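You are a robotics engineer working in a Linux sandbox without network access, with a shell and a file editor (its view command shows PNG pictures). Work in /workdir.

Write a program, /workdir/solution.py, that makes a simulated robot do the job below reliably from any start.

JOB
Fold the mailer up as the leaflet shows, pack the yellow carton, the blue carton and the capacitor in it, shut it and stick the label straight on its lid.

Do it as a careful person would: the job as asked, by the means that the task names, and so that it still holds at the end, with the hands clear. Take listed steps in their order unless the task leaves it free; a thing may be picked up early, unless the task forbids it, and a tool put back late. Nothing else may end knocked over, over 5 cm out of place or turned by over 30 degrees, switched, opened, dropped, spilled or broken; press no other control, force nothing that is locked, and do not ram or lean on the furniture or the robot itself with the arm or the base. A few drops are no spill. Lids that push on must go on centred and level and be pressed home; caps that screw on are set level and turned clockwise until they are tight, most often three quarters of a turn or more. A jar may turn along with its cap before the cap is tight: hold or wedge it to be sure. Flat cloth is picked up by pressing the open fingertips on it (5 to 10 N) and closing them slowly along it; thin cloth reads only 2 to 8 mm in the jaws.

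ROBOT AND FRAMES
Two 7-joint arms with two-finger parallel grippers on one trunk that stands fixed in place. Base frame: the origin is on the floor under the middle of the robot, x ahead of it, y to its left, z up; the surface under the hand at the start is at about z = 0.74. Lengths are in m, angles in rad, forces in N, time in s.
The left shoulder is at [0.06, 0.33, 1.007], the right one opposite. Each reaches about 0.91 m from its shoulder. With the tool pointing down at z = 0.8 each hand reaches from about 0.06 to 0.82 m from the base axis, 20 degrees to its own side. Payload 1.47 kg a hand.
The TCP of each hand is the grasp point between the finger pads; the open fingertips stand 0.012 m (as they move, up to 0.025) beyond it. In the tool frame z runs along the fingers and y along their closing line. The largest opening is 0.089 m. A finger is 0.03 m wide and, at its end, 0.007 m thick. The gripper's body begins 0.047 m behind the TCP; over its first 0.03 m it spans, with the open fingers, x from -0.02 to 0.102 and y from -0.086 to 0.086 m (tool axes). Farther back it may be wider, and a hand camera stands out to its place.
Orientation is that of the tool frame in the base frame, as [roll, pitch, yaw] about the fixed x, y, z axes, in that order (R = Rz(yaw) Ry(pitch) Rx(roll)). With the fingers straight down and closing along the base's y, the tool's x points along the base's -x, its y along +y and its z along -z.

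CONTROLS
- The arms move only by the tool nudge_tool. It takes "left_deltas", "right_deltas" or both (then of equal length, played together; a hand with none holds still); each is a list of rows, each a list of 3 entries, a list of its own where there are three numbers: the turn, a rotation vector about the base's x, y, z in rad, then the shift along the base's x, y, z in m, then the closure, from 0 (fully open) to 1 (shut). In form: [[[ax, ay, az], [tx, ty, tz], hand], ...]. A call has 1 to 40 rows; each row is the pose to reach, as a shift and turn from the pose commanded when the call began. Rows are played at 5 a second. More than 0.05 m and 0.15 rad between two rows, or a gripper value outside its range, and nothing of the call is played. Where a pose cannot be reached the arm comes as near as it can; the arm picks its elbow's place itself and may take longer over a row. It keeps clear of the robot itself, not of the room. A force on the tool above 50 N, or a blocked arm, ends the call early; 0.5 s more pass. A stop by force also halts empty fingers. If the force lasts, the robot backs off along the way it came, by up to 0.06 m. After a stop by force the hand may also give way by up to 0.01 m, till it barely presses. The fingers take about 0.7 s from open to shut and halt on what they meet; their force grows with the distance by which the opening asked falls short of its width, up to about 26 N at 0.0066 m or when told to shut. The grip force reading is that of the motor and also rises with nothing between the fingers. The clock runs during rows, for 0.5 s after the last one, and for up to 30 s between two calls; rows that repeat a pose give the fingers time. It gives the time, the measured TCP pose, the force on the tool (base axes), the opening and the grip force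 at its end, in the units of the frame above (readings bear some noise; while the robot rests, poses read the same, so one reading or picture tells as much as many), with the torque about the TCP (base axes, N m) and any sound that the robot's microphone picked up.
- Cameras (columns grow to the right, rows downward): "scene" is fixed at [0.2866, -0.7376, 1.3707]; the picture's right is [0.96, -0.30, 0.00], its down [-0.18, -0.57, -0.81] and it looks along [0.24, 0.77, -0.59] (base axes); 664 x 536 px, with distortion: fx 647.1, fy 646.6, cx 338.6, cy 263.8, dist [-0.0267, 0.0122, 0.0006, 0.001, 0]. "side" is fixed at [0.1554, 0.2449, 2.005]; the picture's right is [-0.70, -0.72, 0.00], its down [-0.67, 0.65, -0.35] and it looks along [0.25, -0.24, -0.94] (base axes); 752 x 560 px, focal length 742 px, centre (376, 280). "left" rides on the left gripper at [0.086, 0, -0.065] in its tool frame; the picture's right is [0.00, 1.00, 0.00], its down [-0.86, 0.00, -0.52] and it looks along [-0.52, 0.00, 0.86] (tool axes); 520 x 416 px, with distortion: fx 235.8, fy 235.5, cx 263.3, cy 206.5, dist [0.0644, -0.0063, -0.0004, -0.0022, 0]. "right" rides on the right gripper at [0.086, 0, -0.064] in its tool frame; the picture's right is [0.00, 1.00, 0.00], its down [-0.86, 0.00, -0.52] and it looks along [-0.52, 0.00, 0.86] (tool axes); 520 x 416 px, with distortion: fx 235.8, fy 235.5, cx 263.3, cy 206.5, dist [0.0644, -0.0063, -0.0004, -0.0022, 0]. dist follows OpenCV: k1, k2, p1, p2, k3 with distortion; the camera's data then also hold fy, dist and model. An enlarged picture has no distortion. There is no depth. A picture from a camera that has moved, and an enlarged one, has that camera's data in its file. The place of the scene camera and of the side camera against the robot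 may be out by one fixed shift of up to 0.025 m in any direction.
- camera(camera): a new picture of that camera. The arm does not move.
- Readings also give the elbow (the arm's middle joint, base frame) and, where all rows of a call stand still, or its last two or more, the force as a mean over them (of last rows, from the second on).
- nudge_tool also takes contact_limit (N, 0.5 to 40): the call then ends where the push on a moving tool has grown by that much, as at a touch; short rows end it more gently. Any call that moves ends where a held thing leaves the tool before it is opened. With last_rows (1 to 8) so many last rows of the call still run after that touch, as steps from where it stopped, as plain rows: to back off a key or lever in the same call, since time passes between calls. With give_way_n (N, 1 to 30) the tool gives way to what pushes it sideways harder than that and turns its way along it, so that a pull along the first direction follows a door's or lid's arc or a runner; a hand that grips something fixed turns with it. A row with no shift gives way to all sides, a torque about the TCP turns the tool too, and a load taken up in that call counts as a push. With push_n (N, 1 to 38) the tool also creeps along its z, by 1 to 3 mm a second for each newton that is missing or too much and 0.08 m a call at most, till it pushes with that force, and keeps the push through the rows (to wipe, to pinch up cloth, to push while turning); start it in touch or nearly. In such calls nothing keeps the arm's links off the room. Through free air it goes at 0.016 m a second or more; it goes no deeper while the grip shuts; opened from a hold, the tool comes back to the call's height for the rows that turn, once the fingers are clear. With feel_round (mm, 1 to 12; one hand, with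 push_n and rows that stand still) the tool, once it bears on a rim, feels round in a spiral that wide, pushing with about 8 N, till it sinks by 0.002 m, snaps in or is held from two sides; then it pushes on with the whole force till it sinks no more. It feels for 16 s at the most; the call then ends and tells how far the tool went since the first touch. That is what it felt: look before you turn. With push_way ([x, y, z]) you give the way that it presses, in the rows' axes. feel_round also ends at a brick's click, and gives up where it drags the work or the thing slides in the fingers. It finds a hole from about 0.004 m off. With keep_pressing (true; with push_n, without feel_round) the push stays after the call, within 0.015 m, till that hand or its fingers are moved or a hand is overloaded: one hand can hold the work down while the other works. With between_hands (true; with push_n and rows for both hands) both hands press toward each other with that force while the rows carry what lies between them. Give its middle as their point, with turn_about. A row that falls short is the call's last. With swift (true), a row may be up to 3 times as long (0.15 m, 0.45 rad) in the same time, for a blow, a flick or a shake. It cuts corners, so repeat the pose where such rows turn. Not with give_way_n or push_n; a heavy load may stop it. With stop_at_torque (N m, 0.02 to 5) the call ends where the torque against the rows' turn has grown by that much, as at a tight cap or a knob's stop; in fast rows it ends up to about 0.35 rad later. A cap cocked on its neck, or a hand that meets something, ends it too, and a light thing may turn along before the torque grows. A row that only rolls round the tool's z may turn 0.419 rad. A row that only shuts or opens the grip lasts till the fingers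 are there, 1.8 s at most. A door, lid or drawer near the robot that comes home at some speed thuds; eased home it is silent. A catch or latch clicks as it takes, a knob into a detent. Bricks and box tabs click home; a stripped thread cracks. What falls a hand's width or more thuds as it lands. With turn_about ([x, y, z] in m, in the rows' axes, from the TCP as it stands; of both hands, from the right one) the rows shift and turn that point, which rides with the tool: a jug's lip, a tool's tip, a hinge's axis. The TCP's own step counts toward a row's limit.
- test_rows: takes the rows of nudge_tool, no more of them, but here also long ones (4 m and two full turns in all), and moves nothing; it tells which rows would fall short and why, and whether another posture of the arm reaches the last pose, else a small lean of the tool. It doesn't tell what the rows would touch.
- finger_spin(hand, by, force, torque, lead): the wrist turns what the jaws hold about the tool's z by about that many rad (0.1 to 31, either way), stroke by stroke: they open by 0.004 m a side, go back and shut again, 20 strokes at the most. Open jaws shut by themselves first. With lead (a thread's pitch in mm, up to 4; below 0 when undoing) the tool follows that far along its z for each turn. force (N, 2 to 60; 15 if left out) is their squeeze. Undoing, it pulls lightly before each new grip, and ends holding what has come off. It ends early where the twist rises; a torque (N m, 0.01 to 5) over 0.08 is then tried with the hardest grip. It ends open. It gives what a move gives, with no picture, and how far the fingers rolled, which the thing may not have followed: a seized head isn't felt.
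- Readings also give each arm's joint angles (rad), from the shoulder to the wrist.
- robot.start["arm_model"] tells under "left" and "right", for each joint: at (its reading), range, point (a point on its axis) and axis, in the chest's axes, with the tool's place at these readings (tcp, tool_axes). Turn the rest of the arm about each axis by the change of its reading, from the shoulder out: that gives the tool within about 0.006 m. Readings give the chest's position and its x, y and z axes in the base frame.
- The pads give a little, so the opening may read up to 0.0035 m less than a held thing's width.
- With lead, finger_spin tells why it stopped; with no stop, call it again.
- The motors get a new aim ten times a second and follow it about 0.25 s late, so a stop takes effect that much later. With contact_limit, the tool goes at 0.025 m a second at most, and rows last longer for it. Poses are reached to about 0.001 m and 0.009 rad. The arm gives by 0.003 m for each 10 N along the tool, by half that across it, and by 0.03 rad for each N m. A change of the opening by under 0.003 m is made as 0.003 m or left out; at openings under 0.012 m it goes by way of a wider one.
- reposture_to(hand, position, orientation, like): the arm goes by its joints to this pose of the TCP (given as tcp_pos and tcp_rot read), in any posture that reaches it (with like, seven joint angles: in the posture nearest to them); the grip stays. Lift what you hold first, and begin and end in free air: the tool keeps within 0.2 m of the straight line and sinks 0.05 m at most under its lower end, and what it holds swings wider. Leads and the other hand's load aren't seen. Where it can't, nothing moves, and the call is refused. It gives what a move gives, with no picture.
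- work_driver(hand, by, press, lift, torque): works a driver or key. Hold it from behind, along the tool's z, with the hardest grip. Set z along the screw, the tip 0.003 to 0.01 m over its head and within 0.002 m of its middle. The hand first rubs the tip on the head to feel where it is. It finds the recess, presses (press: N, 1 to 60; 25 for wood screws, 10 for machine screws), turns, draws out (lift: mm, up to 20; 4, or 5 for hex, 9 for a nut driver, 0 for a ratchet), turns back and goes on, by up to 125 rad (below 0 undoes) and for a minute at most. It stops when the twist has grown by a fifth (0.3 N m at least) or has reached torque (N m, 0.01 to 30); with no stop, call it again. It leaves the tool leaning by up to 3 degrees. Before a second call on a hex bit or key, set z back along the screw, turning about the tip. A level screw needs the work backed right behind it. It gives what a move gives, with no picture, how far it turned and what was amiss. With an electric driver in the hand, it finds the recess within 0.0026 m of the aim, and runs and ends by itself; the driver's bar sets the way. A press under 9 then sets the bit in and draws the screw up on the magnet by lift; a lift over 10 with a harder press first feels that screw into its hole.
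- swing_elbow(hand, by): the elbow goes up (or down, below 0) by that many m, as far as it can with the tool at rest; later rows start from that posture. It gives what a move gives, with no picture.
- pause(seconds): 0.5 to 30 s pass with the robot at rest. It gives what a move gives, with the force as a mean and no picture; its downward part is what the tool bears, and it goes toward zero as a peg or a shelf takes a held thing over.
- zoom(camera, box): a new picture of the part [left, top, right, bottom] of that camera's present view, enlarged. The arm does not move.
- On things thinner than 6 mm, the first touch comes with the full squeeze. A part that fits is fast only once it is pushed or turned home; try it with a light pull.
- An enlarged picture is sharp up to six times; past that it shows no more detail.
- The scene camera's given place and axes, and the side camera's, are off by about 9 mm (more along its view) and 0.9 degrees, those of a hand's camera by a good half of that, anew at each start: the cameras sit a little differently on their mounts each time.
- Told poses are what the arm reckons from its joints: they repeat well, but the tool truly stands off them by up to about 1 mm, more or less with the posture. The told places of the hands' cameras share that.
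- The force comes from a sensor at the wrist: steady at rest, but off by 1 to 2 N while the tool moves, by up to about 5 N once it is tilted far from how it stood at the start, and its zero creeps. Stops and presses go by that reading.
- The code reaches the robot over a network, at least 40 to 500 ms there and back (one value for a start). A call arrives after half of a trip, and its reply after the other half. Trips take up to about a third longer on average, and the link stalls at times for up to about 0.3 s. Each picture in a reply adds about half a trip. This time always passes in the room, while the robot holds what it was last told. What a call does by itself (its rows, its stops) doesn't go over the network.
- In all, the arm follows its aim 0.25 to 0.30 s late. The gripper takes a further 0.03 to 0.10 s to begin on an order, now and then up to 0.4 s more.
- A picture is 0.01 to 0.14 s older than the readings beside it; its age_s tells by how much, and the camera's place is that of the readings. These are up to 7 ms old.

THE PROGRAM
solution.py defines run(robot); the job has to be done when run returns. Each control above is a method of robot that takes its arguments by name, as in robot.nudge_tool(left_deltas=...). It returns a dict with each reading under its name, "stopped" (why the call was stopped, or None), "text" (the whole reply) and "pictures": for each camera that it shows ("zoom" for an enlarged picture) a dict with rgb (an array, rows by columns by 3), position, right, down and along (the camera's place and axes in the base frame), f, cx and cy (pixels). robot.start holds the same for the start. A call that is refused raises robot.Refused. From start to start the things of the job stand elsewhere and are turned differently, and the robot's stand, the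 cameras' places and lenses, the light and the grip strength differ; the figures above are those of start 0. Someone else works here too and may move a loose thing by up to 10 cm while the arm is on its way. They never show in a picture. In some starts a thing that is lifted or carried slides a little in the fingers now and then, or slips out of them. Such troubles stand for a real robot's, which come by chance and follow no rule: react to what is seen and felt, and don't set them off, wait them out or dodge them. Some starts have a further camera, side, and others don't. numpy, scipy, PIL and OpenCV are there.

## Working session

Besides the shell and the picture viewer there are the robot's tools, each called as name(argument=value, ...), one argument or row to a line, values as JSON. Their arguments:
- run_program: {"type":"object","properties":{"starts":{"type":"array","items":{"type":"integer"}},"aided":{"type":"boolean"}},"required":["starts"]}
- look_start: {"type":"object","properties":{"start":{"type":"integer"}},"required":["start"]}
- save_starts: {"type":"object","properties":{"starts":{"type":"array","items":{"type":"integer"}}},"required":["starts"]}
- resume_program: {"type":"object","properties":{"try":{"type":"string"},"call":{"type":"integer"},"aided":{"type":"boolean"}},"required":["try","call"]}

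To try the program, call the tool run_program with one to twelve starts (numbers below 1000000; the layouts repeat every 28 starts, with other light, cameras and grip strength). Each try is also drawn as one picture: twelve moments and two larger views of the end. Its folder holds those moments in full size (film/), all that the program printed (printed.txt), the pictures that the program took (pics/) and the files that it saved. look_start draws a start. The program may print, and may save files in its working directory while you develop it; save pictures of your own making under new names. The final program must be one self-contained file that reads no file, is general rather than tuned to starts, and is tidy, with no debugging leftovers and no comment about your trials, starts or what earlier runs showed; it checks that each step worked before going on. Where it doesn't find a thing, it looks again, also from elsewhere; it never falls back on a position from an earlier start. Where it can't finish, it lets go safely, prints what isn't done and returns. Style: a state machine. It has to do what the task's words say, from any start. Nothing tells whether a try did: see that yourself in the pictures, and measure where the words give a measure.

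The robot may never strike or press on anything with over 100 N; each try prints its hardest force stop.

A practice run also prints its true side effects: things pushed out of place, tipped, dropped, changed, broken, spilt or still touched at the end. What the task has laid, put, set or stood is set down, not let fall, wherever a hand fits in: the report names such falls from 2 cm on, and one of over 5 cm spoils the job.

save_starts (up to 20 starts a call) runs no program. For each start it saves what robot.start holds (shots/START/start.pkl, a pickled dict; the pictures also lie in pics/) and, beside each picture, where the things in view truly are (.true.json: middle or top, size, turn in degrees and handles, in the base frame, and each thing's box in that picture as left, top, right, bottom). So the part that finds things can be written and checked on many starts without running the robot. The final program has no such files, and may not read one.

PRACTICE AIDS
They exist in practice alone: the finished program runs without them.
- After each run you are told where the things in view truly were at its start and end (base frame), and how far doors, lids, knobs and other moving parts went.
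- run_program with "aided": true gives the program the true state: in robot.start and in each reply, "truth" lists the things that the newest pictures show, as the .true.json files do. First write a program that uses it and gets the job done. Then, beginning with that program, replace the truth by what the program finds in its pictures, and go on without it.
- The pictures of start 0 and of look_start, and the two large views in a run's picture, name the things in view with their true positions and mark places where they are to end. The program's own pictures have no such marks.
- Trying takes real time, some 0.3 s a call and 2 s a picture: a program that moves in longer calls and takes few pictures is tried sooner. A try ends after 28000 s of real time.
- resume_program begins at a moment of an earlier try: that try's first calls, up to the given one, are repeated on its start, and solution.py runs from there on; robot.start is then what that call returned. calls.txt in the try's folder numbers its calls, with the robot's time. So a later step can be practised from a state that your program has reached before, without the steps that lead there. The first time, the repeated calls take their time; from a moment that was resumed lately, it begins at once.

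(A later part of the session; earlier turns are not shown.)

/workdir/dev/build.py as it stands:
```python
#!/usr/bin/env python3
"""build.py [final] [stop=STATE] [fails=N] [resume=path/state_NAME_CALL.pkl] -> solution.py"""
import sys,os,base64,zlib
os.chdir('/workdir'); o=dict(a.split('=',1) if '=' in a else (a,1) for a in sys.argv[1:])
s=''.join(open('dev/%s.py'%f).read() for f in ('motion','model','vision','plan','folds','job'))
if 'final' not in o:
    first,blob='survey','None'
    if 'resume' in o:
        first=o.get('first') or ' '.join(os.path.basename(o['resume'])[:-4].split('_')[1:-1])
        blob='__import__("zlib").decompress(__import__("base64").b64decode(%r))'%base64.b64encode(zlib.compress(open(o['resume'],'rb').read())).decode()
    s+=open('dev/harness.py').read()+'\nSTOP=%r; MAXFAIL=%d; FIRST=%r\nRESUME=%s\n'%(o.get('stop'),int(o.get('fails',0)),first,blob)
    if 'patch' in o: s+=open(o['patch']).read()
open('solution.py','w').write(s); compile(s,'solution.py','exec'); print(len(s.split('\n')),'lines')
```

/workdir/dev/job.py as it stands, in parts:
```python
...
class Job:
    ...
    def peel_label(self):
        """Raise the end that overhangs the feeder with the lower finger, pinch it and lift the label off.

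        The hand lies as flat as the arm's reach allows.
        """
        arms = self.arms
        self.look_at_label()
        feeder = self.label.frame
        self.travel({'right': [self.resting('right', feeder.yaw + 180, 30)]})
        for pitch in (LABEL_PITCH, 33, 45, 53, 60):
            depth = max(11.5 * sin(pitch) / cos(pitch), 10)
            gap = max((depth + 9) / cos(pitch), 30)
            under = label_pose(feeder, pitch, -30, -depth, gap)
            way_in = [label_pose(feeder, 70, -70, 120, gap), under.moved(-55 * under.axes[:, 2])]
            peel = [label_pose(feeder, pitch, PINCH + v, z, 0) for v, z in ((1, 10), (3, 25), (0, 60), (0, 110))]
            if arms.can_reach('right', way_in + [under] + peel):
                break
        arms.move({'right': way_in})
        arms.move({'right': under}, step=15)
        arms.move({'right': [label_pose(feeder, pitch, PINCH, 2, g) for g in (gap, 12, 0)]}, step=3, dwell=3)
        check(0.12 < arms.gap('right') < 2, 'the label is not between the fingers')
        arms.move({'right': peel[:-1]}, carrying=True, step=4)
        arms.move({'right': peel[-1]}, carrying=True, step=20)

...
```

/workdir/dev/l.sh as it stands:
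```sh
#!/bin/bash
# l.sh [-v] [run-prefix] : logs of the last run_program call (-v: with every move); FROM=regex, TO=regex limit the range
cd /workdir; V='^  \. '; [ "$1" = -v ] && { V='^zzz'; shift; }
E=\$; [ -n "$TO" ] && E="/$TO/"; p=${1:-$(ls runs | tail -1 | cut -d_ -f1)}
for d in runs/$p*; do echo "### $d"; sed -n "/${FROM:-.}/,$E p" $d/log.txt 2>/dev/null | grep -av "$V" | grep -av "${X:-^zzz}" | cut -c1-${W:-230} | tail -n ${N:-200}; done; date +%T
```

resume_program(
  try="runs/060_start0",
  call=289,
  aided=true,
)

```text
start 0: the program ran to its end; ended at 858 s after 41 calls; force stops 0; side effects: none; picture: runs/065_start0/film.png
truly, at the start (base frame, m): mailer middle [0.451, -0.114, 0.741], turned -101.0 degrees; yellow carton middle [0.436, 0.207, 0.749], turned 130.0 degrees; mailer inside top [0.455, -0.114, 0.743], turned -101.0 degrees; blue carton middle [0.682, 0.219, 0.748], turned -104.0 degrees; capacitor middle [0.576, 0.058, 0.749], turned -76.0 degrees; label middle [0.56, -0.348, 0.816], turned -121.0 degrees; mailer left inner wall middle [0.485, 0.063, 0.741], turned to -0.0 degrees (shut 90.0, open 0.0); mailer left wall top middle [0.479, 0.032, 0.741], turned to -0.0 degrees (shut 90.0, open 0.0); mailer left front ear middle [0.393, 0.005, 0.741], turned to -0.0 degrees (shut 90.0, open 0.0); mailer left outer wall middle [0.473, 0.0, 0.741], turned to -0.0 degrees (shut 90.0, open 0.0); mailer right outer wall middle [0.429, -0.227, 0.741], turned to -0.0 degrees (shut 90.0, open 0.0); mailer right wall top middle [0.423, -0.259, 0.741], turned to -0.0 degrees (shut 90.0, open 0.0); mailer right front ear middle [0.353, -0.201, 0.741], turned to -0.0 degrees (shut 90.0, open 0.0); mailer right inner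 wall middle [0.416, -0.291, 0.741], turned to -0.0 degrees (shut 90.0, open 0.0); mailer right back ear middle [0.509, -0.232, 0.741], turned to 0.0 degrees (shut 90.0, open 0.0); mailer left back ear middle [0.549, -0.026, 0.741], turned to 0.0 degrees (shut 90.0, open 0.0)
truly, at the end (base frame, m): label middle [0.461, -0.044, 0.8], turned -94.0 degrees; mailer right wall top middle [0.457, -0.106, 0.801], turned to 88.2 degrees (shut 90.0, open 0.0); mailer left wall top middle [0.47, 0.059, 0.8], turned to 92.1 degrees (shut 90.0, open 0.0); mailer right front ear middle [0.428, -0.104, 0.77], turned to 89.4 degrees (shut 90.0, open 0.0); mailer right outer wall middle [0.457, -0.109, 0.771], turned to 89.5 degrees (shut 90.0, open 0.0); mailer right lid wing middle [0.459, -0.095, 0.777], turned to 95.8 degrees (shut 90.0, open 0.0); mailer left outer wall middle [0.47, 0.063, 0.771], turned to 89.5 degrees (shut 90.0, open 0.0); mailer right inner wall middle [0.458, -0.102, 0.772], turned to 91.1 degrees (shut 90.0, open 0.0); mailer left lid wing middle [0.47, 0.049, 0.777], turned to 95.2 degrees (shut 90.0, open 0.0); mailer left inner wall middle [0.469, 0.055, 0.772], turned to 87.2 degrees (shut 90.0, open 0.0); mailer lid middle [0.464, -0.023, 0.798], turned to 91.5 degrees (shut 90.0, open 0.0); mailer front wall middle [0.412, -0.019, 0.771], turned to 89.3 degrees (shut 90.0, open 0.0); mailer tuck flap middle [0.415, -0.02, 0.77], turned to 88.1 degrees (shut 90.0, open 0.0); mailer back wall middle [0.514, -0.027, 0.771], turned to 91.2 degrees (shut 90.0, open 0.0); label feeder middle [0.602, -0.373, 0.777], turned -121.0 degrees; folded blue t-shirt middle [0.57, 0.533, 0.769], turned -89.0 degrees
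truly, parts that move: mailer left inner wall turns from 90 (shut) to 0 (open) degrees: -0 at the start, -0 to 87.2 on the way, 87.2 at the end; mailer left wall top turns from 90 (shut) to 0 (open) degrees: -0 at the start, -0 to 92.2 on the way, 92.1 at the end; mailer left front ear turns from 90 (shut) to 0 (open) degrees: -0 at the start, -0 to 89.4 on the way, 89.4 at the end; mailer left outer wall turns from 90 (shut) to 0 (open) degrees: -0 at the start, -0 to 89.5 on the way, 89.5 at the end; mailer right outer wall turns from 90 (shut) to 0 (open) degrees: -0 at the start, -0 to 89.5 on the way, 89.5 at the end; mailer right wall top turns from 90 (shut) to 0 (open) degrees: -0 at the start, -0 to 88.2 on the way, 88.2 at the end; mailer right front ear turns from 90 (shut) to 0 (open) degrees: -0 at the start, -0 to 89.4 on the way, 89.4 at the end; mailer right inner wall turns from 90 (shut) to 0 (open) degrees: -0 at the start, -0 to 91.1 on the way, 91.1 at the end
The mailer is folded, packed, shut and labelled.
```

```bash
cd /workdir; X='reach\|rest' dev/l.sh -v
```

```text
### runs/065_start0
== peel call 289 t759 real0 J [89,-33,-52,133,-22,49,135] [-125,31,153,140,-6,47,126]
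  . 290 t763 view_from l [-232.3,-80.1,259.8] [-0.3,-0.2,0.2] g0.0 r [287.9,79.4,184.5] [0.3,-0.5,0] g88.8 | Rtop=88 Rout=90 Rin=91 Rw=96 Ltop=92 Rfe=89 Lfe=89 Lout=90 Lw=95 Lin=87 lid=91 B=91 F=89 tuck=88 
  item 291 labe sup 1.00 err [1.2,-0.4,-0.4]
  . 292 t767 peel_label r [228.1,-75,259.8] [0.6,-0.4,-0] g29.6 | LAB [316.4,123.9,76] yaw-26 tilt 0 
  . 298 t770 peel_label r [308.7,87.8,117.8] [0.7,-0.1,-0.1] g57.6 | LAB [316.4,123.9,76] yaw-26 tilt 0 
  . 299 t772 peel_label r [318.5,113.5,69.9] [0.4,-0.4,-0.1] g57.6 | LAB [316.4,123.9,76] yaw-26 tilt 0 
  . 300 t777 peel_label r [315.7,105.1,83.3] [3.7,9.5,7.3] g1.6 | LAB [316.4,123.9,76] yaw-26 tilt 0 
  . 301 t781 peel_label r [311.8,97.2,135.5] [0.7,-0.7,0.2] g0.4 | LAB [308.6,108.2,116] yaw-23 tilt 71 
  . 302 t783 peel_label r [311.8,97.5,185.5] [0.8,-0.2,0.3] g0.4 | LAB [308.6,108.2,166] yaw-23 tilt 71 
== stick call 302 t783 real24 J [78,-37,-46,129,-27,80,130] [-97,47,112,139,-78,63,-7]
  . 303 t787 stick_label r [20,-20.9,147.4] [0.4,-0.5,0.5] g0.4 | LAB [13.5,-3.4,135] yaw-2 tilt 47 
  . 304 t790 stick_label r [20.1,-21.2,70.2] [0.4,-0.2,0.4] g0.4 | LAB [13.3,-0.4,64] yaw-2 tilt 13 
  . 305 t794 view_from l [71.3,-0.6,198.5] [-0.5,0.2,0.5] g0.0 | 
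  laid 306 sup 0.79 [-6.3,0.2,-2.7,15.8] true [-5.7,-0.3,-2.5]
  . 307 t797 stick_label r [20.8,-21,121.4] [0.4,-0.9,0.2] g0.4 | LAB [13.6,-4.4,109] yaw-2 tilt 46 
  . 308 t798 stick_label r [27.6,-21.8,146.8] [0.5,-0.5,0.7] g0.4 | LAB [19.7,-4.9,135] yaw-0 tilt 47 
  . 309 t802 stick_label r [27.7,-21.5,71.1] [0.2,-0.7,0.6] g0.4 | LAB [20.4,-1.8,64] yaw-0 tilt 14 
  . 310 t807 view_from l [71.5,-0.3,198.7] [-0.7,-0.3,0.6] g0.0 | 
  laid 311 sup 0.86 [0.2,-0.3,-0.4,15.7] true [0.4,-1.8,-0.5]
  . 312 t813 pin l [20,19.7,64.6] [0.1,0,0.4] g0.0 | 
  . 313 t815 bear l [19.7,19,60.9] [-0,-1.5,7.7] g0.0 | 
  . 314 t817 stick_label l [19.7,19.1,60.9] [0.1,-1.4,7.7] g0.0 r [27.9,-20.8,74.9] [0.4,-0.2,0.5] g10.0 | LAB [20.4,-1.8,63] yaw-0 tilt 14 
  . 315 t820 stick_label l [19.6,19.1,60.9] [0.6,-0.9,6.5] g0.0 r [29.1,-49.4,76.1] [0.5,-0.7,0.3] g10.0 | LAB [20.4,-1.8,60] yaw-0 tilt 3 
  . 316 t822 stick_label l [19.6,19.2,60.9] [-0,-1.1,7.4] g0.0 r [31,-89.1,172] [0.7,-0.4,0.5] g10.0 | LAB [20.4,-1.8,60] yaw-0 tilt 3 
  . 318 t826 ease l [19.9,20.1,61.7] [-0.4,-0,0.2] g0.0 | 
  . 319 t827 stick_label l [19.8,19.6,76.5] [-0.2,-0,0.1] g0.0 | LAB [20.4,-1.8,60] yaw-0 tilt 3 
== smooth call 319 t827 real117 J [85,38,-52,103,35,57,105] [-78,70,130,131,-47,104,-23]
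  . 321 t841 smooth_label l [30,-27.6,69] [-0.4,-0.2,-0.1] g0.0 | LAB [21.2,1.3,60] yaw1 tilt 3 
  . 322 t842 back_out l [30,-26.9,114.4] [-0.3,-0,0.3] g0.0 | 
  . 323 t844 rise l [29.9,-26.9,240] [-0.3,-0.4,0.1] g0.0 | 
  . 325 t850 view_from l [-101.3,-34,258.9] [0.4,0.1,-0.2] g0.0 r [102.2,-30.9,259.3] [0.9,-0.6,-0.2] g0.0 | 
  look 327 lr sup 0.76 err [1.3,3,-0.4] lid=91/92 moved [0.5,2.5,0.1]
  . 328 t855 view_from l [70.1,-1.8,198.8] [-1.1,-0.4,0.1] g0.0 r [227.3,-77.8,260.1] [0.4,-0.6,0.1] g0.0 | 
  laid 329 sup 1.00 [0.5,-1.4,-0,32.5] true [0.6,-1.3,0.4]
!! The mailer is folded, packed, shut and labelled.
== end call 330 t858 real171
15:29:16
```

```bash
cd /workdir; sed -i "s/check(0.12 < arms.gap('right') < 2,/check(0.12 < arms.gap('right') < 3.5,/" dev/job.py; dev/build.py fails=2
```

```text
1926 lines
```

run_program(
  starts=[1,2,3,9,12,13,21],
  aided=true,
)

```text
start 1: the program ran to its end; ended at 757 s after 285 calls; force stops 0; side effects: none; picture: runs/066_start1/film.png
truly, at the start (base frame, m): mailer middle [0.518, 0.069, 0.741], turned -98.0 degrees; yellow carton middle [0.786, 0.303, 0.749], turned 27.0 degrees; mailer inside top [0.522, 0.068, 0.743], turned -98.0 degrees; blue carton middle [0.709, 0.259, 0.748], turned 84.0 degrees; capacitor middle [0.509, 0.395, 0.749], turned 121.0 degrees; label middle [0.694, -0.235, 0.816], turned -69.0 degrees; mailer right front ear middle [0.425, -0.025, 0.741], turned to -0.0 degrees (shut 90.0, open 0.0); mailer right outer wall middle [0.503, -0.046, 0.741], turned to -0.0 degrees (shut 90.0, open 0.0); mailer right wall top middle [0.498, -0.078, 0.741], turned to -0.0 degrees (shut 90.0, open 0.0); mailer front wall middle [0.438, 0.079, 0.741], turned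 to -0.0 degrees (shut 90.0, open 0.0); mailer right inner wall middle [0.494, -0.11, 0.741], turned to -0.0 degrees (shut 90.0, open 0.0); mailer left front ear middle [0.454, 0.183, 0.741], turned to -0.0 degrees (shut 90.0, open 0.0); mailer left wall top middle [0.538, 0.216, 0.741], turned to -0.0 degrees (shut 90.0, open 0.0); mailer left inner wall middle [0.543, 0.247, 0.741], turned to -0.0 degrees (shut 90.0, open 0.0); mailer left outer wall middle [0.534, 0.183, 0.741], turned to -0.0 degrees (shut 90.0, open 0.0); mailer right back ear middle [0.583, -0.046, 0.741], turned to 0.0 degrees (shut 90.0, open 0.0)
truly, at the end (base frame, m): mailer middle [0.573, -0.017, 0.741], turned -119.0 degrees; yellow carton middle [0.59, 0.025, 0.752], turned -30.0 degrees; mailer inside top [0.576, -0.019, 0.743], turned -119.0 degrees; blue carton middle [0.545, -0.054, 0.751], turned -29.0 degrees; capacitor middle [0.568, -0.014, 0.752], turned -30.0 degrees; label middle [0.694, -0.235, 0.816], turned -69.0 degrees; mailer left front ear middle [0.587, 0.069, 0.769], turned to 89.4 degrees (shut 90.0, open 0.0); mailer front wall middle [0.528, 0.007, 0.771], turned to 91.0 degrees (shut 90.0, open 0.0); mailer left wall top middle [0.612, 0.056, 0.801], turned to 90.1 degrees (shut 90.0, open 0.0); mailer left inner wall middle [0.61, 0.052, 0.772], turned to 89.2 degrees (shut 90.0, open 0.0); mailer left outer wall middle [0.614, 0.058, 0.771], turned to 89.5 degrees (shut 90.0, open 0.0); mailer left lid wing middle [0.615, 0.042, 0.835], turned to 95.6 degrees (shut 90.0, open 0.0); mailer left back ear middle [0.637, 0.042, 0.769], turned to 89.4 degrees (shut 90.0, open 0.0); mailer tuck flap middle [0.554, -0.007, 0.885], turned to 71.1 degrees (shut 90.0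, open 0.0); mailer lid middle [0.597, -0.03, 0.845], turned to 26.9 degrees (shut 90.0, open 0.0); mailer back wall middle [0.618, -0.042, 0.771], turned to 90.6 degrees (shut 90.0, open 0.0)
truly, parts that move: mailer right front ear turns from 90 (shut) to 0 (open) degrees: -0 at the start, -5.8 to 150 on the way, 89.4 at the end; mailer right outer wall turns from 90 (shut) to 0 (open) degrees: -0 at the start, -0 to 90.4 on the way, 89.5 at the end; mailer right wall top turns from 90 (shut) to 0 (open) degrees: -0 at the start, -1 to 99.5 on the way, 88.3 at the end; mailer front wall turns from 90 (shut) to 0 (open) degrees: -0 at the start, -1.6 to 138.9 on the way, 91 at the end; mailer right inner wall turns from 90 (shut) to 0 (open) degrees: -0 at the start, -0 to 109.5 on the way, 91 at the end; mailer left front ear turns from 90 (shut) to 0 (open) degrees: -0 at the start, -5.8 to 150.2 on the way, 89.4 at the end; mailer left wall top turns from 90 (shut) to 0 (open) degrees: -0 at the start, -0.2 to 98.2 on the way, 90.1 at the end; mailer left inner wall turns from 90 (shut) to 0 (open) degrees: -0 at the start, -0 to 109.6 on the way, 89.2 at the end
shut: the lid has jammed
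right wing: the fingers are not on the side wall
right wing: the fingers are not on the side wall

start 2: the program ran to its end; ended at 188 s after 79 calls; force stops 0; side effects: sp box is still touched; sp box back is still touched; picture: runs/066_start2/film.png
truly, at the start (base frame, m): mailer middle [0.584, 0.092, 0.741], turned -121.0 degrees; yellow carton middle [0.698, 0.347, 0.749], turned 140.0 degrees; mailer inside top [0.588, 0.09, 0.743], turned -121.0 degrees; blue carton middle [0.511, 0.433, 0.748], turned 23.0 degrees; capacitor middle [0.46, 0.242, 0.749], turned -125.0 degrees; label middle [0.618, -0.23, 0.816], turned -117.0 degrees; mailer right inner wall middle [0.491, -0.062, 0.741], turned to -0.0 degrees (shut 90.0, open 0.0); mailer right wall top middle [0.508, -0.035, 0.741], turned to -0.0 degrees (shut 90.0, open 0.0); mailer right outer wall middle [0.525, -0.007, 0.741], turned to -0.0 degrees (shut 90.0, open 0.0); mailer right front ear middle [0.462, 0.043, 0.741], turned to -0.0 degrees (shut 90.0, open 0.0); mailer right back ear middle [0.598, -0.039, 0.741], turned to 0.0 degrees (shut 90.0, open 0.0); mailer front wall middle [0.515, 0.134, 0.741], turned to 0.0 degrees (shut 90.0, open 0.0); mailer right lid wing middle [0.672, -0.073, 0.741], turned to 0.0 degrees (shut 90.0, open 0.0); mailer back wall middle [0.654, 0.05, 0.741], turned to -0.0 degrees (shut 90.0, open 0.0); label feeder middle [0.661, -0.252, 0.777], turned -117.0 degrees; mailer left front ear middle [0.57, 0.223, 0.741], turned to -0.0 degrees (shut 90.0, open 0.0)
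truly, at the end (base frame, m): mailer middle [0.502, 0.014, 0.744], turned -105.0 degrees; yellow carton middle [0.698, 0.347, 0.749], turned 140.0 degrees; mailer inside top [0.505, 0.013, 0.746], turned -105.0 degrees; blue carton middle [0.511, 0.433, 0.748], turned 23.0 degrees; capacitor middle [0.46, 0.242, 0.749], turned -125.0 degrees; label middle [0.618, -0.23, 0.816], turned -117.0 degrees; mailer back wall middle [0.58, -0.007, 0.741], turned to 3.2 degrees (shut 90.0, open 0.0); mailer front wall middle [0.427, 0.034, 0.761], turned to 24.7 degrees (shut 90.0, open 0.0); mailer left front ear middle [0.455, 0.135, 0.76], turned to 0.0 degrees (shut 90.0, open 0.0); mailer right back ear middle [0.552, -0.108, 0.742], turned to 1.4 degrees (shut 90.0, open 0.0); mailer lid middle [0.657, -0.027, 0.742], turned to 0.3 degrees (shut 90.0, open 0.0); mailer left outer wall middle [0.531, 0.126, 0.745], turned to 0.9 degrees (shut 90.0, open 0.0); mailer right lid wing middle [0.632, -0.12, 0.742], turned to 0.4 degrees (shut 90.0, open 0.0); mailer right outer wall middle [0.472, -0.098, 0.745], turned to 1.2 degrees (shut 90.0, open 0.0); mailer left wall top middle [0.539, 0.158, 0.745], turned to -0.1 degrees (shut 90.0, open 0.0); mailer left back ear middle [0.605, 0.095, 0.742], turned to 0.2 degrees (shut 90.0, open 0.0)
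truly, parts that move: mailer right inner wall turns from 90 (shut) to 0 (open) degrees: -0 at the start, -0 to 0.2 on the way, 0.1 at the end; mailer right wall top turns from 90 (shut) to 0 (open) degrees: -0 at the start, -0.1 to -0 on the way, -0.1 at the end; mailer right outer wall turns from 90 (shut) to 0 (open) degrees: -0 at the start, -0 to 3.4 on the way, 1.2 at the end; mailer right front ear turns from 90 (shut) to 0 (open) degrees: -0 at the start, -0 to 1.9 on the way, 1.3 at the end; mailer right back ear turns from 90 (shut) to 0 (open) degrees: 0 at the start, 0 to 1.7 on the way, 1.4 at the end; mailer front wall turns from 90 (shut) to 0 (open) degrees: 0 at the start, 0 to 25.1 on the way, 24.7 at the end; mailer right lid wing turns from 90 (shut) to 0 (open) degrees: 0 at the start, 0 to 0.4 on the way, 0.4 at the end; mailer back wall turns from 90 (shut) to 0 (open) degrees: -0 at the start, -0 to 40.7 on the way, 3.2 at the end
crease: left hand out of reach, approached as far as the arm can: row 27 (row 27: joint 7 at its end (1 is at 
crease: the finger does not meet the front edge
crease: the finger does not meet the front edge

start 3: the program ran to its end; ended at 160 s after 75 calls; force stops 0; side effects: sp box back is still touched; picture: runs/066_start3/film.png
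truly, at the start (base frame, m): mailer middle [0.497, -0.109, 0.741], turned -58.0 degrees; yellow carton middle [0.469, 0.265, 0.749], turned -79.0 degrees; mailer inside top [0.501, -0.107, 0.743], turned -58.0 degrees; blue carton middle [0.56, 0.166, 0.748], turned -120.0 degrees; capacitor middle [0.736, 0.115, 0.749], turned 129.0 degrees; label middle [0.612, -0.357, 0.816], turned -109.0 degrees; mailer front wall middle [0.429, -0.151, 0.741], turned to 0.0 degrees (shut 90.0, open 0.0); mailer right front ear middle [0.485, -0.24, 0.741], turned to -0.0 degrees (shut 90.0, open 0.0); mailer right outer wall middle [0.558, -0.207, 0.741], turned to -0.0 degrees (shut 90.0, open 0.0); mailer left front ear middle [0.374, -0.061, 0.741], turned to -0.0 degrees (shut 90.0, open 0.0); mailer right wall top middle [0.575, -0.235, 0.741], turned to -0.0 degrees (shut 90.0, open 0.0); mailer left inner wall middle [0.402, 0.045, 0.741], turned to -0.0 degrees (shut 90.0, open 0.0); mailer left outer wall middle [0.437, -0.01, 0.741], turned to -0.0 degrees (shut 90.0, open 0.0); mailer right inner wall middle [0.592, -0.262, 0.741], turned to -0.0 degrees (shut 90.0, open 0.0); mailer back wall middle [0.566, -0.066, 0.741], turned to -0.0 degrees (shut 90.0, open 0.0); mailer left wall top middle [0.419, 0.017, 0.741], turned to -0.0 degrees (shut 90.0, open 0.0)
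truly, at the end (base frame, m): mailer middle [0.498, -0.065, 0.742], turned -95.0 degrees; yellow carton middle [0.469, 0.265, 0.749], turned -79.0 degrees; mailer inside top [0.502, -0.065, 0.743], turned -95.0 degrees; blue carton middle [0.626, 0.165, 0.748], turned -120.0 degrees; capacitor middle [0.736, 0.115, 0.749], turned 129.0 degrees; label middle [0.612, -0.357, 0.816], turned -109.0 degrees; mailer back wall middle [0.579, -0.072, 0.741], turned to 0.1 degrees (shut 90.0, open 0.0); mailer right back ear middle [0.569, -0.176, 0.742], turned to 0.2 degrees (shut 90.0, open 0.0); mailer lid middle [0.658, -0.078, 0.741], turned to 0.1 degrees (shut 90.0, open 0.0); mailer right lid wing middle [0.65, -0.174, 0.742], turned to 0.2 degrees (shut 90.0, open 0.0); mailer right outer wall middle [0.489, -0.18, 0.742], turned to 0.0 degrees (shut 90.0, open 0.0); mailer left back ear middle [0.587, 0.033, 0.742], turned to 0.2 degrees (shut 90.0, open 0.0); mailer right wall top middle [0.486, -0.212, 0.742], turned to -0.1 degrees (shut 90.0, open 0.0); mailer front wall middle [0.418, -0.058, 0.742], turned to -0.2 degrees (shut 90.0, open 0.0); mailer left outer wall middle [0.508, 0.05, 0.742], turned to 0.0 degrees (shut 90.0, open 0.0); mailer left lid wing middle [0.667, 0.017, 0.742], turned to 0.1 degrees (shut 90.0, open 0.0)
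truly, parts that move: mailer front wall turns from 90 (shut) to 0 (open) degrees: 0 at the start, -0.2 to 0 on the way, -0.2 at the end; mailer right front ear turns from 90 (shut) to 0 (open) degrees: -0 at the start, -0 to 0.1 on the way, 0.1 at the end; mailer right outer wall turns from 90 (shut) to 0 (open) degrees: -0 at the start, -0 to -0 on the way, 0 at the end; mailer left front ear turns from 90 (shut) to 0 (open) degrees: -0 at the start, -0 to 0.3 on the way, 0.3 at the end; mailer right wall top turns from 90 (shut) to 0 (open) degrees: -0 at the start, -0.2 to -0 on the way, -0.1 at the end; mailer left inner wall turns from 90 (shut) to 0 (open) degrees: -0 at the start, -0 to 0.2 on the way, 0.1 at the end; mailer left outer wall turns from 90 (shut) to 0 (open) degrees: -0 at the start, -0 to -0 on the way, 0 at the end; mailer right inner wall turns from 90 (shut) to 0 (open) degrees: -0 at the start, -0 to 0.2 on the way, 0.1 at the end
crease: the front edge has slipped off the finger
crease: the finger does not meet the front edge
crease: the front edge has slipped off the finger

start 9: the program ran to its end; ended at 271 s after 122 calls; force stops 1, the hardest at 50 N; side effects: none; picture: runs/066_start9/film.png
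truly, at the start (base frame, m): mailer middle [0.7, -0.052, 0.741], turned 112.0 degrees; yellow carton middle [0.7, 0.235, 0.749], turned -172.0 degrees; mailer inside top [0.696, -0.053, 0.743], turned 112.0 degrees; blue carton middle [0.57, 0.194, 0.748], turned -151.0 degrees; capacitor middle [0.757, 0.304, 0.749], turned -167.0 degrees; label middle [0.605, -0.385, 0.816], turned -58.0 degrees; mailer tuck flap middle [0.48, -0.139, 0.741], turned to -0.0 degrees (shut 90.0, open 0.0); mailer lid middle [0.551, -0.111, 0.741], turned to -0.0 degrees (shut 90.0, open 0.0); mailer left lid wing middle [0.586, -0.2, 0.741], turned to 0.0 degrees (shut 90.0, open 0.0); mailer right lid wing middle [0.515, -0.022, 0.741], turned to 0.0 degrees (shut 90.0, open 0.0); mailer back wall middle [0.624, -0.082, 0.741], turned to -0.0 degrees (shut 90.0, open 0.0); mailer left back ear middle [0.665, -0.179, 0.741], turned to 0.0 degrees (shut 90.0, open 0.0); mailer right back ear middle [0.587, 0.016, 0.741], turned to 0.0 degrees (shut 90.0, open 0.0); label feeder middle [0.647, -0.359, 0.777], turned -58.0 degrees; mailer left outer wall middle [0.742, -0.159, 0.741], turned to -0.0 degrees (shut 90.0, open 0.0); mailer right outer wall middle [0.657, 0.055, 0.741], turned to -0.0 degrees (shut 90.0, open 0.0)
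truly, at the end (base frame, m): mailer middle [0.574, 0.072, 0.742], turned -81.0 degrees; yellow carton middle [0.631, 0.36, 0.749], turned -171.0 degrees; mailer inside top [0.578, 0.072, 0.743], turned -81.0 degrees; blue carton middle [0.718, 0.365, 0.748], turned -151.0 degrees; capacitor middle [0.757, 0.304, 0.749], turned -167.0 degrees; label middle [0.605, -0.385, 0.816], turned -58.0 degrees; mailer right inner wall middle [0.601, -0.106, 0.742], turned to 0.2 degrees (shut 90.0, open 0.0); mailer right wall top middle [0.596, -0.075, 0.742], turned to -0.1 degrees (shut 90.0, open 0.0); mailer right front ear middle [0.511, -0.044, 0.742], turned to 0.2 degrees (shut 90.0, open 0.0); mailer right outer wall middle [0.591, -0.042, 0.742], turned to 0.0 degrees (shut 90.0, open 0.0); mailer left inner wall middle [0.547, 0.25, 0.742], turned to 0.1 degrees (shut 90.0, open 0.0); mailer right back ear middle [0.668, -0.02, 0.742], turned to 0.2 degrees (shut 90.0, open 0.0); mailer left wall top middle [0.551, 0.218, 0.742], turned to -0.1 degrees (shut 90.0, open 0.0); mailer left front ear middle [0.479, 0.164, 0.742], turned to 0.0 degrees (shut 90.0, open 0.0); mailer left outer wall middle [0.556, 0.186, 0.742], turned to -0.0 degrees (shut 90.0, open 0.0); mailer front wall middle [0.494, 0.06, 0.742], turned to 0.1 degrees (shut 90.0, open 0.0)
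truly, parts that move: mailer tuck flap turns from 90 (shut) to 0 (open) degrees: -0 at the start, -0 to 0.3 on the way, 0.3 at the end; mailer lid turns from 90 (shut) to 0 (open) degrees: -0 at the start, -0 to 0.1 on the way, 0.1 at the end; mailer left lid wing turns from 90 (shut) to 0 (open) degrees: 0 at the start, -0.1 to 0.3 on the way, 0.3 at the end; mailer right lid wing turns from 90 (shut) to 0 (open) degrees: 0 at the start, -0.1 to 0.2 on the way, -0.1 at the end; mailer back wall turns from 90 (shut) to 0 (open) degrees: -0 at the start, -0 to -0 on the way, 0 at the end; mailer left back ear turns from 90 (shut) to 0 (open) degrees: 0 at the start, 0 to 0.3 on the way, 0.3 at the end; mailer right back ear turns from 90 (shut) to 0 (open) degrees: 0 at the start, 0 to 0.2 on the way, 0.2 at the end; mailer left outer wall turns from 90 (shut) to 0 (open) degrees: -0 at the start, -0 to 0.1 on the way, -0 at the end
align: stopped in row 13 (right hand): the force on the tool passed its limit at 50 N (the readings are from a
crease: right hand out of reach, approached as far as the arm can: row 26 (row 26: joint 7 at its end (1 is at
crease: right hand out of reach, approached as far as the arm can: row 26 (row 26: joint 7 at its end (1 is at

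start 12: the program ran to its end; ended at 153 s after 72 calls; force stops 1, the hardest at 50 N; side effects: sp box front is still touched; sp box back is still touched; picture: runs/066_start12/film.png
truly, at the start (base frame, m): mailer middle [0.529, 0.02, 0.741], turned -135.0 degrees; yellow carton middle [0.654, 0.363, 0.749], turned 77.0 degrees; mailer inside top [0.532, 0.017, 0.743], turned -135.0 degrees; blue carton middle [0.495, 0.373, 0.748], turned 137.0 degrees; capacitor middle [0.399, 0.206, 0.749], turned 136.0 degrees; label middle [0.384, -0.256, 0.816], turned -81.0 degrees; label feeder middle [0.432, -0.249, 0.777], turned -81.0 degrees; mailer right wall top middle [0.424, -0.085, 0.741], turned to -0.0 degrees (shut 90.0, open 0.0); mailer right inner wall middle [0.402, -0.108, 0.741], turned to -0.0 degrees (shut 90.0, open 0.0); mailer right outer wall middle [0.448, -0.062, 0.741], turned to -0.0 degrees (shut 90.0, open 0.0); mailer right back ear middle [0.511, -0.111, 0.741], turned to 0.0 degrees (shut 90.0, open 0.0); mailer right front ear middle [0.399, 0.001, 0.741], turned to -0.0 degrees (shut 90.0, open 0.0); mailer right lid wing middle [0.575, -0.162, 0.741], turned to 0.0 degrees (shut 90.0, open 0.0); mailer back wall middle [0.587, -0.037, 0.741], turned to -0.0 degrees (shut 90.0, open 0.0); mailer front wall middle [0.472, 0.077, 0.741], turned to 0.0 degrees (shut 90.0, open 0.0); mailer lid middle [0.643, -0.093, 0.741], turned to -0.0 degrees (shut 90.0, open 0.0)
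truly, at the end (base frame, m): mailer middle [0.514, 0.09, 0.777], turned -70.0 degrees; yellow carton middle [0.654, 0.363, 0.749], turned 77.0 degrees; mailer inside top [0.517, 0.091, 0.775], turned -70.0 degrees; blue carton middle [0.495, 0.373, 0.748], turned 137.0 degrees; capacitor middle [0.385, 0.4, 0.749], turned 137.0 degrees; label middle [0.384, -0.256, 0.816], turned -81.0 degrees; mailer back wall middle [0.577, 0.113, 0.742], turned to 43.6 degrees (shut 90.0, open 0.0); mailer front wall middle [0.461, 0.07, 0.835], turned to 5.0 degrees (shut 90.0, open 0.0); mailer right back ear middle [0.611, 0.013, 0.742], turned to 0.3 degrees (shut 90.0, open 0.0); mailer left front ear middle [0.426, 0.169, 0.834], turned to 0.1 degrees (shut 90.0, open 0.0); mailer lid middle [0.651, 0.14, 0.742], turned to 0.1 degrees (shut 90.0, open 0.0); mailer right lid wing middle [0.684, 0.049, 0.742], turned to 0.3 degrees (shut 90.0, open 0.0); mailer right outer wall middle [0.555, -0.018, 0.779], turned to 4.3 degrees (shut 90.0, open 0.0); mailer left outer wall middle [0.475, 0.199, 0.778], turned to 3.3 degrees (shut 90.0, open 0.0); mailer right wall top middle [0.567, -0.048, 0.78], turned to -0.1 degrees (shut 90.0, open 0.0); mailer left back ear middle [0.539, 0.211, 0.742], turned to 0.1 degrees (shut 90.0, open 0.0)
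truly, parts that move: mailer right wall top turns from 90 (shut) to 0 (open) degrees: -0 at the start, -0.1 to -0 on the way, -0.1 at the end; mailer right inner wall turns from 90 (shut) to 0 (open) degrees: -0 at the start, -0 to 0.1 on the way, 0.1 at the end; mailer right outer wall turns from 90 (shut) to 0 (open) degrees: -0 at the start, -0 to 4.3 on the way, 4.3 at the end; mailer right back ear turns from 90 (shut) to 0 (open) degrees: 0 at the start, 0 to 0.4 on the way, 0.3 at the end; mailer right front ear turns from 90 (shut) to 0 (open) degrees: -0 at the start, -0 to 0.2 on the way, 0.2 at the end; mailer right lid wing turns from 90 (shut) to 0 (open) degrees: 0 at the start, 0 to 0.3 on the way, 0.3 at the end; mailer back wall turns from 90 (shut) to 0 (open) degrees: -0 at the start, -0 to 43.6 on the way, 43.6 at the end; mailer front wall turns from 90 (shut) to 0 (open) degrees: 0 at the start, 0 to 5 on the way, 5 at the end
align: stopped in row 18 (right hand): the force on the tool passed its limit at 50 N (the readings are from a
crease: the front edge has slipped off the finger
crease: the front edge has slipped off the finger

start 13: the program ran to its end; ended at 205 s after 79 calls; force stops 0; side effects: sp box is still touched; sp box back is still touched; picture: runs/066_start13/film.png
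truly, at the start (base frame, m): mailer middle [0.497, 0.145, 0.741], turned -76.0 degrees; yellow carton middle [0.607, 0.401, 0.749], turned 176.0 degrees; mailer inside top [0.501, 0.146, 0.743], turned -76.0 degrees; blue carton middle [0.417, 0.441, 0.748], turned -98.0 degrees; capacitor middle [0.38, 0.275, 0.749], turned -134.0 degrees; label middle [0.577, -0.13, 0.816], turned -114.0 degrees; mailer left inner wall middle [0.453, 0.32, 0.741], turned to -0.0 degrees (shut 90.0, open 0.0); mailer left wall top middle [0.46, 0.289, 0.741], turned to -0.0 degrees (shut 90.0, open 0.0); mailer left outer wall middle [0.469, 0.257, 0.741], turned to -0.0 degrees (shut 90.0, open 0.0); mailer right front ear middle [0.446, 0.024, 0.741], turned to -0.0 degrees (shut 90.0, open 0.0); mailer left back ear middle [0.548, 0.267, 0.741], turned to 0.0 degrees (shut 90.0, open 0.0); mailer left front ear middle [0.394, 0.227, 0.741], turned to -0.0 degrees (shut 90.0, open 0.0); mailer right wall top middle [0.534, 0.002, 0.741], turned to -0.0 degrees (shut 90.0, open 0.0); folded blue t-shirt middle [0.57, 0.733, 0.769], turned -89.0 degrees; mailer right inner wall middle [0.542, -0.029, 0.741], turned to -0.0 degrees (shut 90.0, open 0.0); mailer right outer wall middle [0.526, 0.034, 0.741], turned to -0.0 degrees (shut 90.0, open 0.0)
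truly, at the end (base frame, m): mailer middle [0.462, 0.102, 0.745], turned -101.0 degrees; yellow carton middle [0.607, 0.401, 0.749], turned 176.0 degrees; mailer inside top [0.466, 0.101, 0.746], turned -101.0 degrees; blue carton middle [0.417, 0.441, 0.748], turned -98.0 degrees; capacitor middle [0.499, 0.436, 0.749], turned -134.0 degrees; label middle [0.577, -0.13, 0.816], turned -114.0 degrees; mailer back wall middle [0.542, 0.086, 0.741], turned to 3.9 degrees (shut 90.0, open 0.0); mailer front wall middle [0.387, 0.117, 0.763], turned to 25.0 degrees (shut 90.0, open 0.0); mailer left front ear middle [0.409, 0.22, 0.762], turned to 0.0 degrees (shut 90.0, open 0.0); mailer right back ear middle [0.519, -0.017, 0.742], turned to 1.3 degrees (shut 90.0, open 0.0); mailer lid middle [0.619, 0.07, 0.742], turned to 0.2 degrees (shut 90.0, open 0.0); mailer left outer wall middle [0.485, 0.215, 0.745], turned to 0.9 degrees (shut 90.0, open 0.0); mailer right lid wing middle [0.601, -0.024, 0.742], turned to 0.4 degrees (shut 90.0, open 0.0); mailer right outer wall middle [0.439, -0.011, 0.746], turned to 1.2 degrees (shut 90.0, open 0.0); mailer left wall top middle [0.492, 0.247, 0.746], turned to -0.1 degrees (shut 90.0, open 0.0); mailer left back ear middle [0.561, 0.189, 0.742], turned to 0.1 degrees (shut 90.0, open 0.0)
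truly, parts that move: mailer left inner wall turns from 90 (shut) to 0 (open) degrees: -0 at the start, -0 to 0.2 on the way, 0.1 at the end; mailer left wall top turns from 90 (shut) to 0 (open) degrees: -0 at the start, -0.1 to -0 on the way, -0.1 at the end; mailer left outer wall turns from 90 (shut) to 0 (open) degrees: -0 at the start, -0.1 to 2.2 on the way, 0.9 at the end; mailer right front ear turns from 90 (shut) to 0 (open) degrees: -0 at the start, -0 to 1.4 on the way, 1.3 at the end; mailer left back ear turns from 90 (shut) to 0 (open) degrees: 0 at the start, 0 to 0.1 on the way, 0.1 at the end; mailer left front ear turns from 90 (shut) to 0 (open) degrees: -0 at the start, -0 to -0 on the way, 0 at the end; mailer right wall top turns from 90 (shut) to 0 (open) degrees: -0 at the start, -0.2 to -0 on the way, -0.2 at the end; mailer right inner wall turns from 90 (shut) to 0 (open) degrees: -0 at the start, -0 to 0.2 on the way, 0.1 at the end
crease: left hand out of reach, approached as far as the arm can: row 10 (row 10: joint 6, 7 at its end (1 is 
crease: the finger does not meet the front edge
crease: the finger does not meet the front edge

start 21: the program ran to its end; ended at 211 s after 94 calls; force stops 0; side effects: sp box front is still touched; sp box back is still touched; picture: runs/066_start21/film.png
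truly, at the start (base frame, m): mailer middle [0.327, -0.028, 0.741], turned -97.0 degrees; yellow carton middle [0.532, 0.162, 0.749], turned 111.0 degrees; mailer inside top [0.331, -0.028, 0.743], turned -97.0 degrees; blue carton middle [0.348, 0.287, 0.748], turned 112.0 degrees; capacitor middle [0.461, 0.201, 0.749], turned 40.0 degrees; label middle [0.395, -0.363, 0.816], turned -118.0 degrees; mailer right lid wing middle [0.476, -0.141, 0.741], turned to 0.0 degrees (shut 90.0, open 0.0); mailer right back ear middle [0.395, -0.141, 0.741], turned to 0.0 degrees (shut 90.0, open 0.0); mailer lid middle [0.487, -0.046, 0.741], turned to -0.0 degrees (shut 90.0, open 0.0); mailer back wall middle [0.408, -0.037, 0.741], turned to -0.0 degrees (shut 90.0, open 0.0); mailer right outer wall middle [0.314, -0.142, 0.741], turned to -0.0 degrees (shut 90.0, open 0.0); mailer right wall top middle [0.311, -0.175, 0.741], turned to -0.0 degrees (shut 90.0, open 0.0); mailer right inner wall middle [0.307, -0.207, 0.741], turned to -0.0 degrees (shut 90.0, open 0.0); mailer tuck flap middle [0.562, -0.054, 0.741], turned to -0.0 degrees (shut 90.0, open 0.0); mailer left inner wall middle [0.348, 0.151, 0.741], turned to -0.0 degrees (shut 90.0, open 0.0); mailer left lid wing middle [0.498, 0.049, 0.741], turned to 0.0 degrees (shut 90.0, open 0.0)
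truly, at the end (base frame, m): mailer middle [0.364, 0.047, 0.777], turned -86.0 degrees; yellow carton middle [0.531, 0.273, 0.749], turned 111.0 degrees; mailer inside top [0.368, 0.047, 0.776], turned -86.0 degrees; blue carton middle [0.412, 0.308, 0.748], turned 113.0 degrees; capacitor middle [0.483, 0.355, 0.749], turned 40.0 degrees; label middle [0.395, -0.363, 0.816], turned -118.0 degrees; mailer back wall middle [0.43, 0.052, 0.742], turned to 43.9 degrees (shut 90.0, open 0.0); mailer front wall middle [0.308, 0.043, 0.835], turned to 4.7 degrees (shut 90.0, open 0.0); mailer left front ear middle [0.3, 0.147, 0.834], turned to 0.0 degrees (shut 90.0, open 0.0); mailer right back ear middle [0.437, -0.052, 0.742], turned to 0.3 degrees (shut 90.0, open 0.0); mailer lid middle [0.51, 0.058, 0.742], turned to 0.2 degrees (shut 90.0, open 0.0); mailer right lid wing middle [0.517, -0.037, 0.742], turned to 0.4 degrees (shut 90.0, open 0.0); mailer right outer wall middle [0.374, -0.068, 0.779], turned to 4.0 degrees (shut 90.0, open 0.0); mailer left outer wall middle [0.356, 0.162, 0.779], turned to 3.2 degrees (shut 90.0, open 0.0); mailer right wall top middle [0.378, -0.1, 0.78], turned to -0.1 degrees (shut 90.0, open 0.0); mailer left back ear middle [0.421, 0.157, 0.742], turned to 0.1 degrees (shut 90.0, open 0.0)
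truly, parts that move: mailer right lid wing turns from 90 (shut) to 0 (open) degrees: 0 at the start, 0 to 0.4 on the way, 0.4 at the end; mailer right back ear turns from 90 (shut) to 0 (open) degrees: 0 at the start, 0 to 0.3 on the way, 0.3 at the end; mailer lid turns from 90 (shut) to 0 (open) degrees: -0 at the start, -0 to 0.2 on the way, 0.2 at the end; mailer back wall turns from 90 (shut) to 0 (open) degrees: -0 at the start, -0 to 44.1 on the way, 43.9 at the end; mailer right outer wall turns from 90 (shut) to 0 (open) degrees: -0 at the start, -0 to 4 on the way, 4 at the end; mailer right wall top turns from 90 (shut) to 0 (open) degrees: -0 at the start, -0.1 to -0 on the way, -0.1 at the end; mailer right inner wall turns from 90 (shut) to 0 (open) degrees: -0 at the start, -0 to 0.2 on the way, 0.1 at the end; mailer tuck flap turns from 90 (shut) to 0 (open) degrees: -0 at the start, -0 to -0 on the way, -0 at the end
crease: left hand out of reach, approached as far as the arm can: row 9 (row 9: the arm would meet the robot's
crease: the front edge has slipped off the finger
crease: the front edge has slipped off the finger
```

```bash
cd /workdir; for d in runs/066*; do echo "### $d"; grep -a '^!!\|== end\|Trace\|Error\|^== align' $d/log.txt | cut -c1-200; done
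```

```text
### runs/066_start1
== align call 15 t21 real20 J [-7,-28,20,132,10,74,98] [-1,15,17,110,-27,41,85] place [508,0,-90] edge 432.00
!! shut: the lid has jammed
!! right wing: the fingers are not on the side wall
!! right wing: the fingers are not on the side wall
== end call 285 t757 real1085
### runs/066_start12
== align call 15 t17 real20 J [-7,-28,20,133,10,74,98] [10,-58,24,170,6,48,70] place [504,80,-66] edge 332.00
!! align: stopped in row 18 (right hand): the force on the tool passed its limit at 50 N (the readings are from after the stop); the commanded pose is now the measured one
== align call 40 t78 real77 J [-9,-41,18,141,12,79,83] [16,3,4,105,-0,72,83] place [504,80,-66] edge 332.00
!! crease: the front edge has slipped off the finger
!! crease: the front edge has slipped off the finger
== end call 72 t153 real156
### runs/066_start13
== align call 15 t29 real26 J [-8,-28,20,133,10,74,98] [-2,-2,32,131,-26,34,88] place [452,100,-102] edge 336.00
!! crease: left hand out of reach, approached as far as the arm can: row 10 (row 10: joint 6, 7 at its end (1 is at the shoulder); short by 0.001 m and 0.192 rad)
!! crease: the finger does not meet the front edge
!! crease: the finger does not meet the front edge
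== end call 79 t205 real182
### runs/066_start2
== align call 15 t25 real26 J [-7,-28,20,132,9,74,98] [-4,2,22,127,-24,36,85] place [492,10,-102] edge 384.00
!! crease: left hand out of reach, approached as far as the arm can: row 27 (row 27: joint 7 at its end (1 is at the shoulder); short by 0.028 m and 0.07 rad)
!! crease: the finger does not meet the front edge
!! crease: the finger does not meet the front edge
== end call 79 t188 real189
### runs/066_start21
== align call 15 t19 real21 J [-8,-28,20,132,10,74,97] [-5,-52,14,167,-0,49,71] place [348,50,-82] edge 184.00
!! crease: left hand out of reach, approached as far as the arm can: row 9 (row 9: the arm would meet the robot's body; short by 0.008 m and 0.122 rad)
!! crease: the front edge has slipped off the finger
!! crease: the front edge has slipped off the finger
== end call 94 t211 real195
### runs/066_start3
== align call 15 t17 real19 J [-7,-28,20,133,10,74,98] [-12,-1,16,129,-17,37,79] place [492,-60,-98] edge 384.00
!! crease: the front edge has slipped off the finger
!! crease: the finger does not meet the front edge
!! crease: the front edge has slipped off the finger
== end call 75 t160 real147
### runs/066_start9
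== align call 15 t25 real25 J [-7,-28,19,132,9,74,98] [-12,-2,13,130,-16,37,78] place [568,70,-82] edge 484.00
!! align: stopped in row 13 (right hand): the force on the tool passed its limit at 50 N (the readings are from after the stop); the commanded pose is now the measured one
== align call 41 t82 real70 J [-12,-16,16,124,5,72,71] [5,2,14,105,-1,73,98] place [568,70,-82] edge 484.00
!! crease: right hand out of reach, approached as far as the arm can: row 26 (row 26: joint 7 at its end (1 is at the shoulder); short by 0.006 m and 0.157 rad)
!! crease: right hand out of reach, approached as far as the arm can: row 26 (row 26: joint 7 at its end (1 is at the shoulder); short by 0.006 m and 0.157 rad)
== end call 122 t271 real258
```

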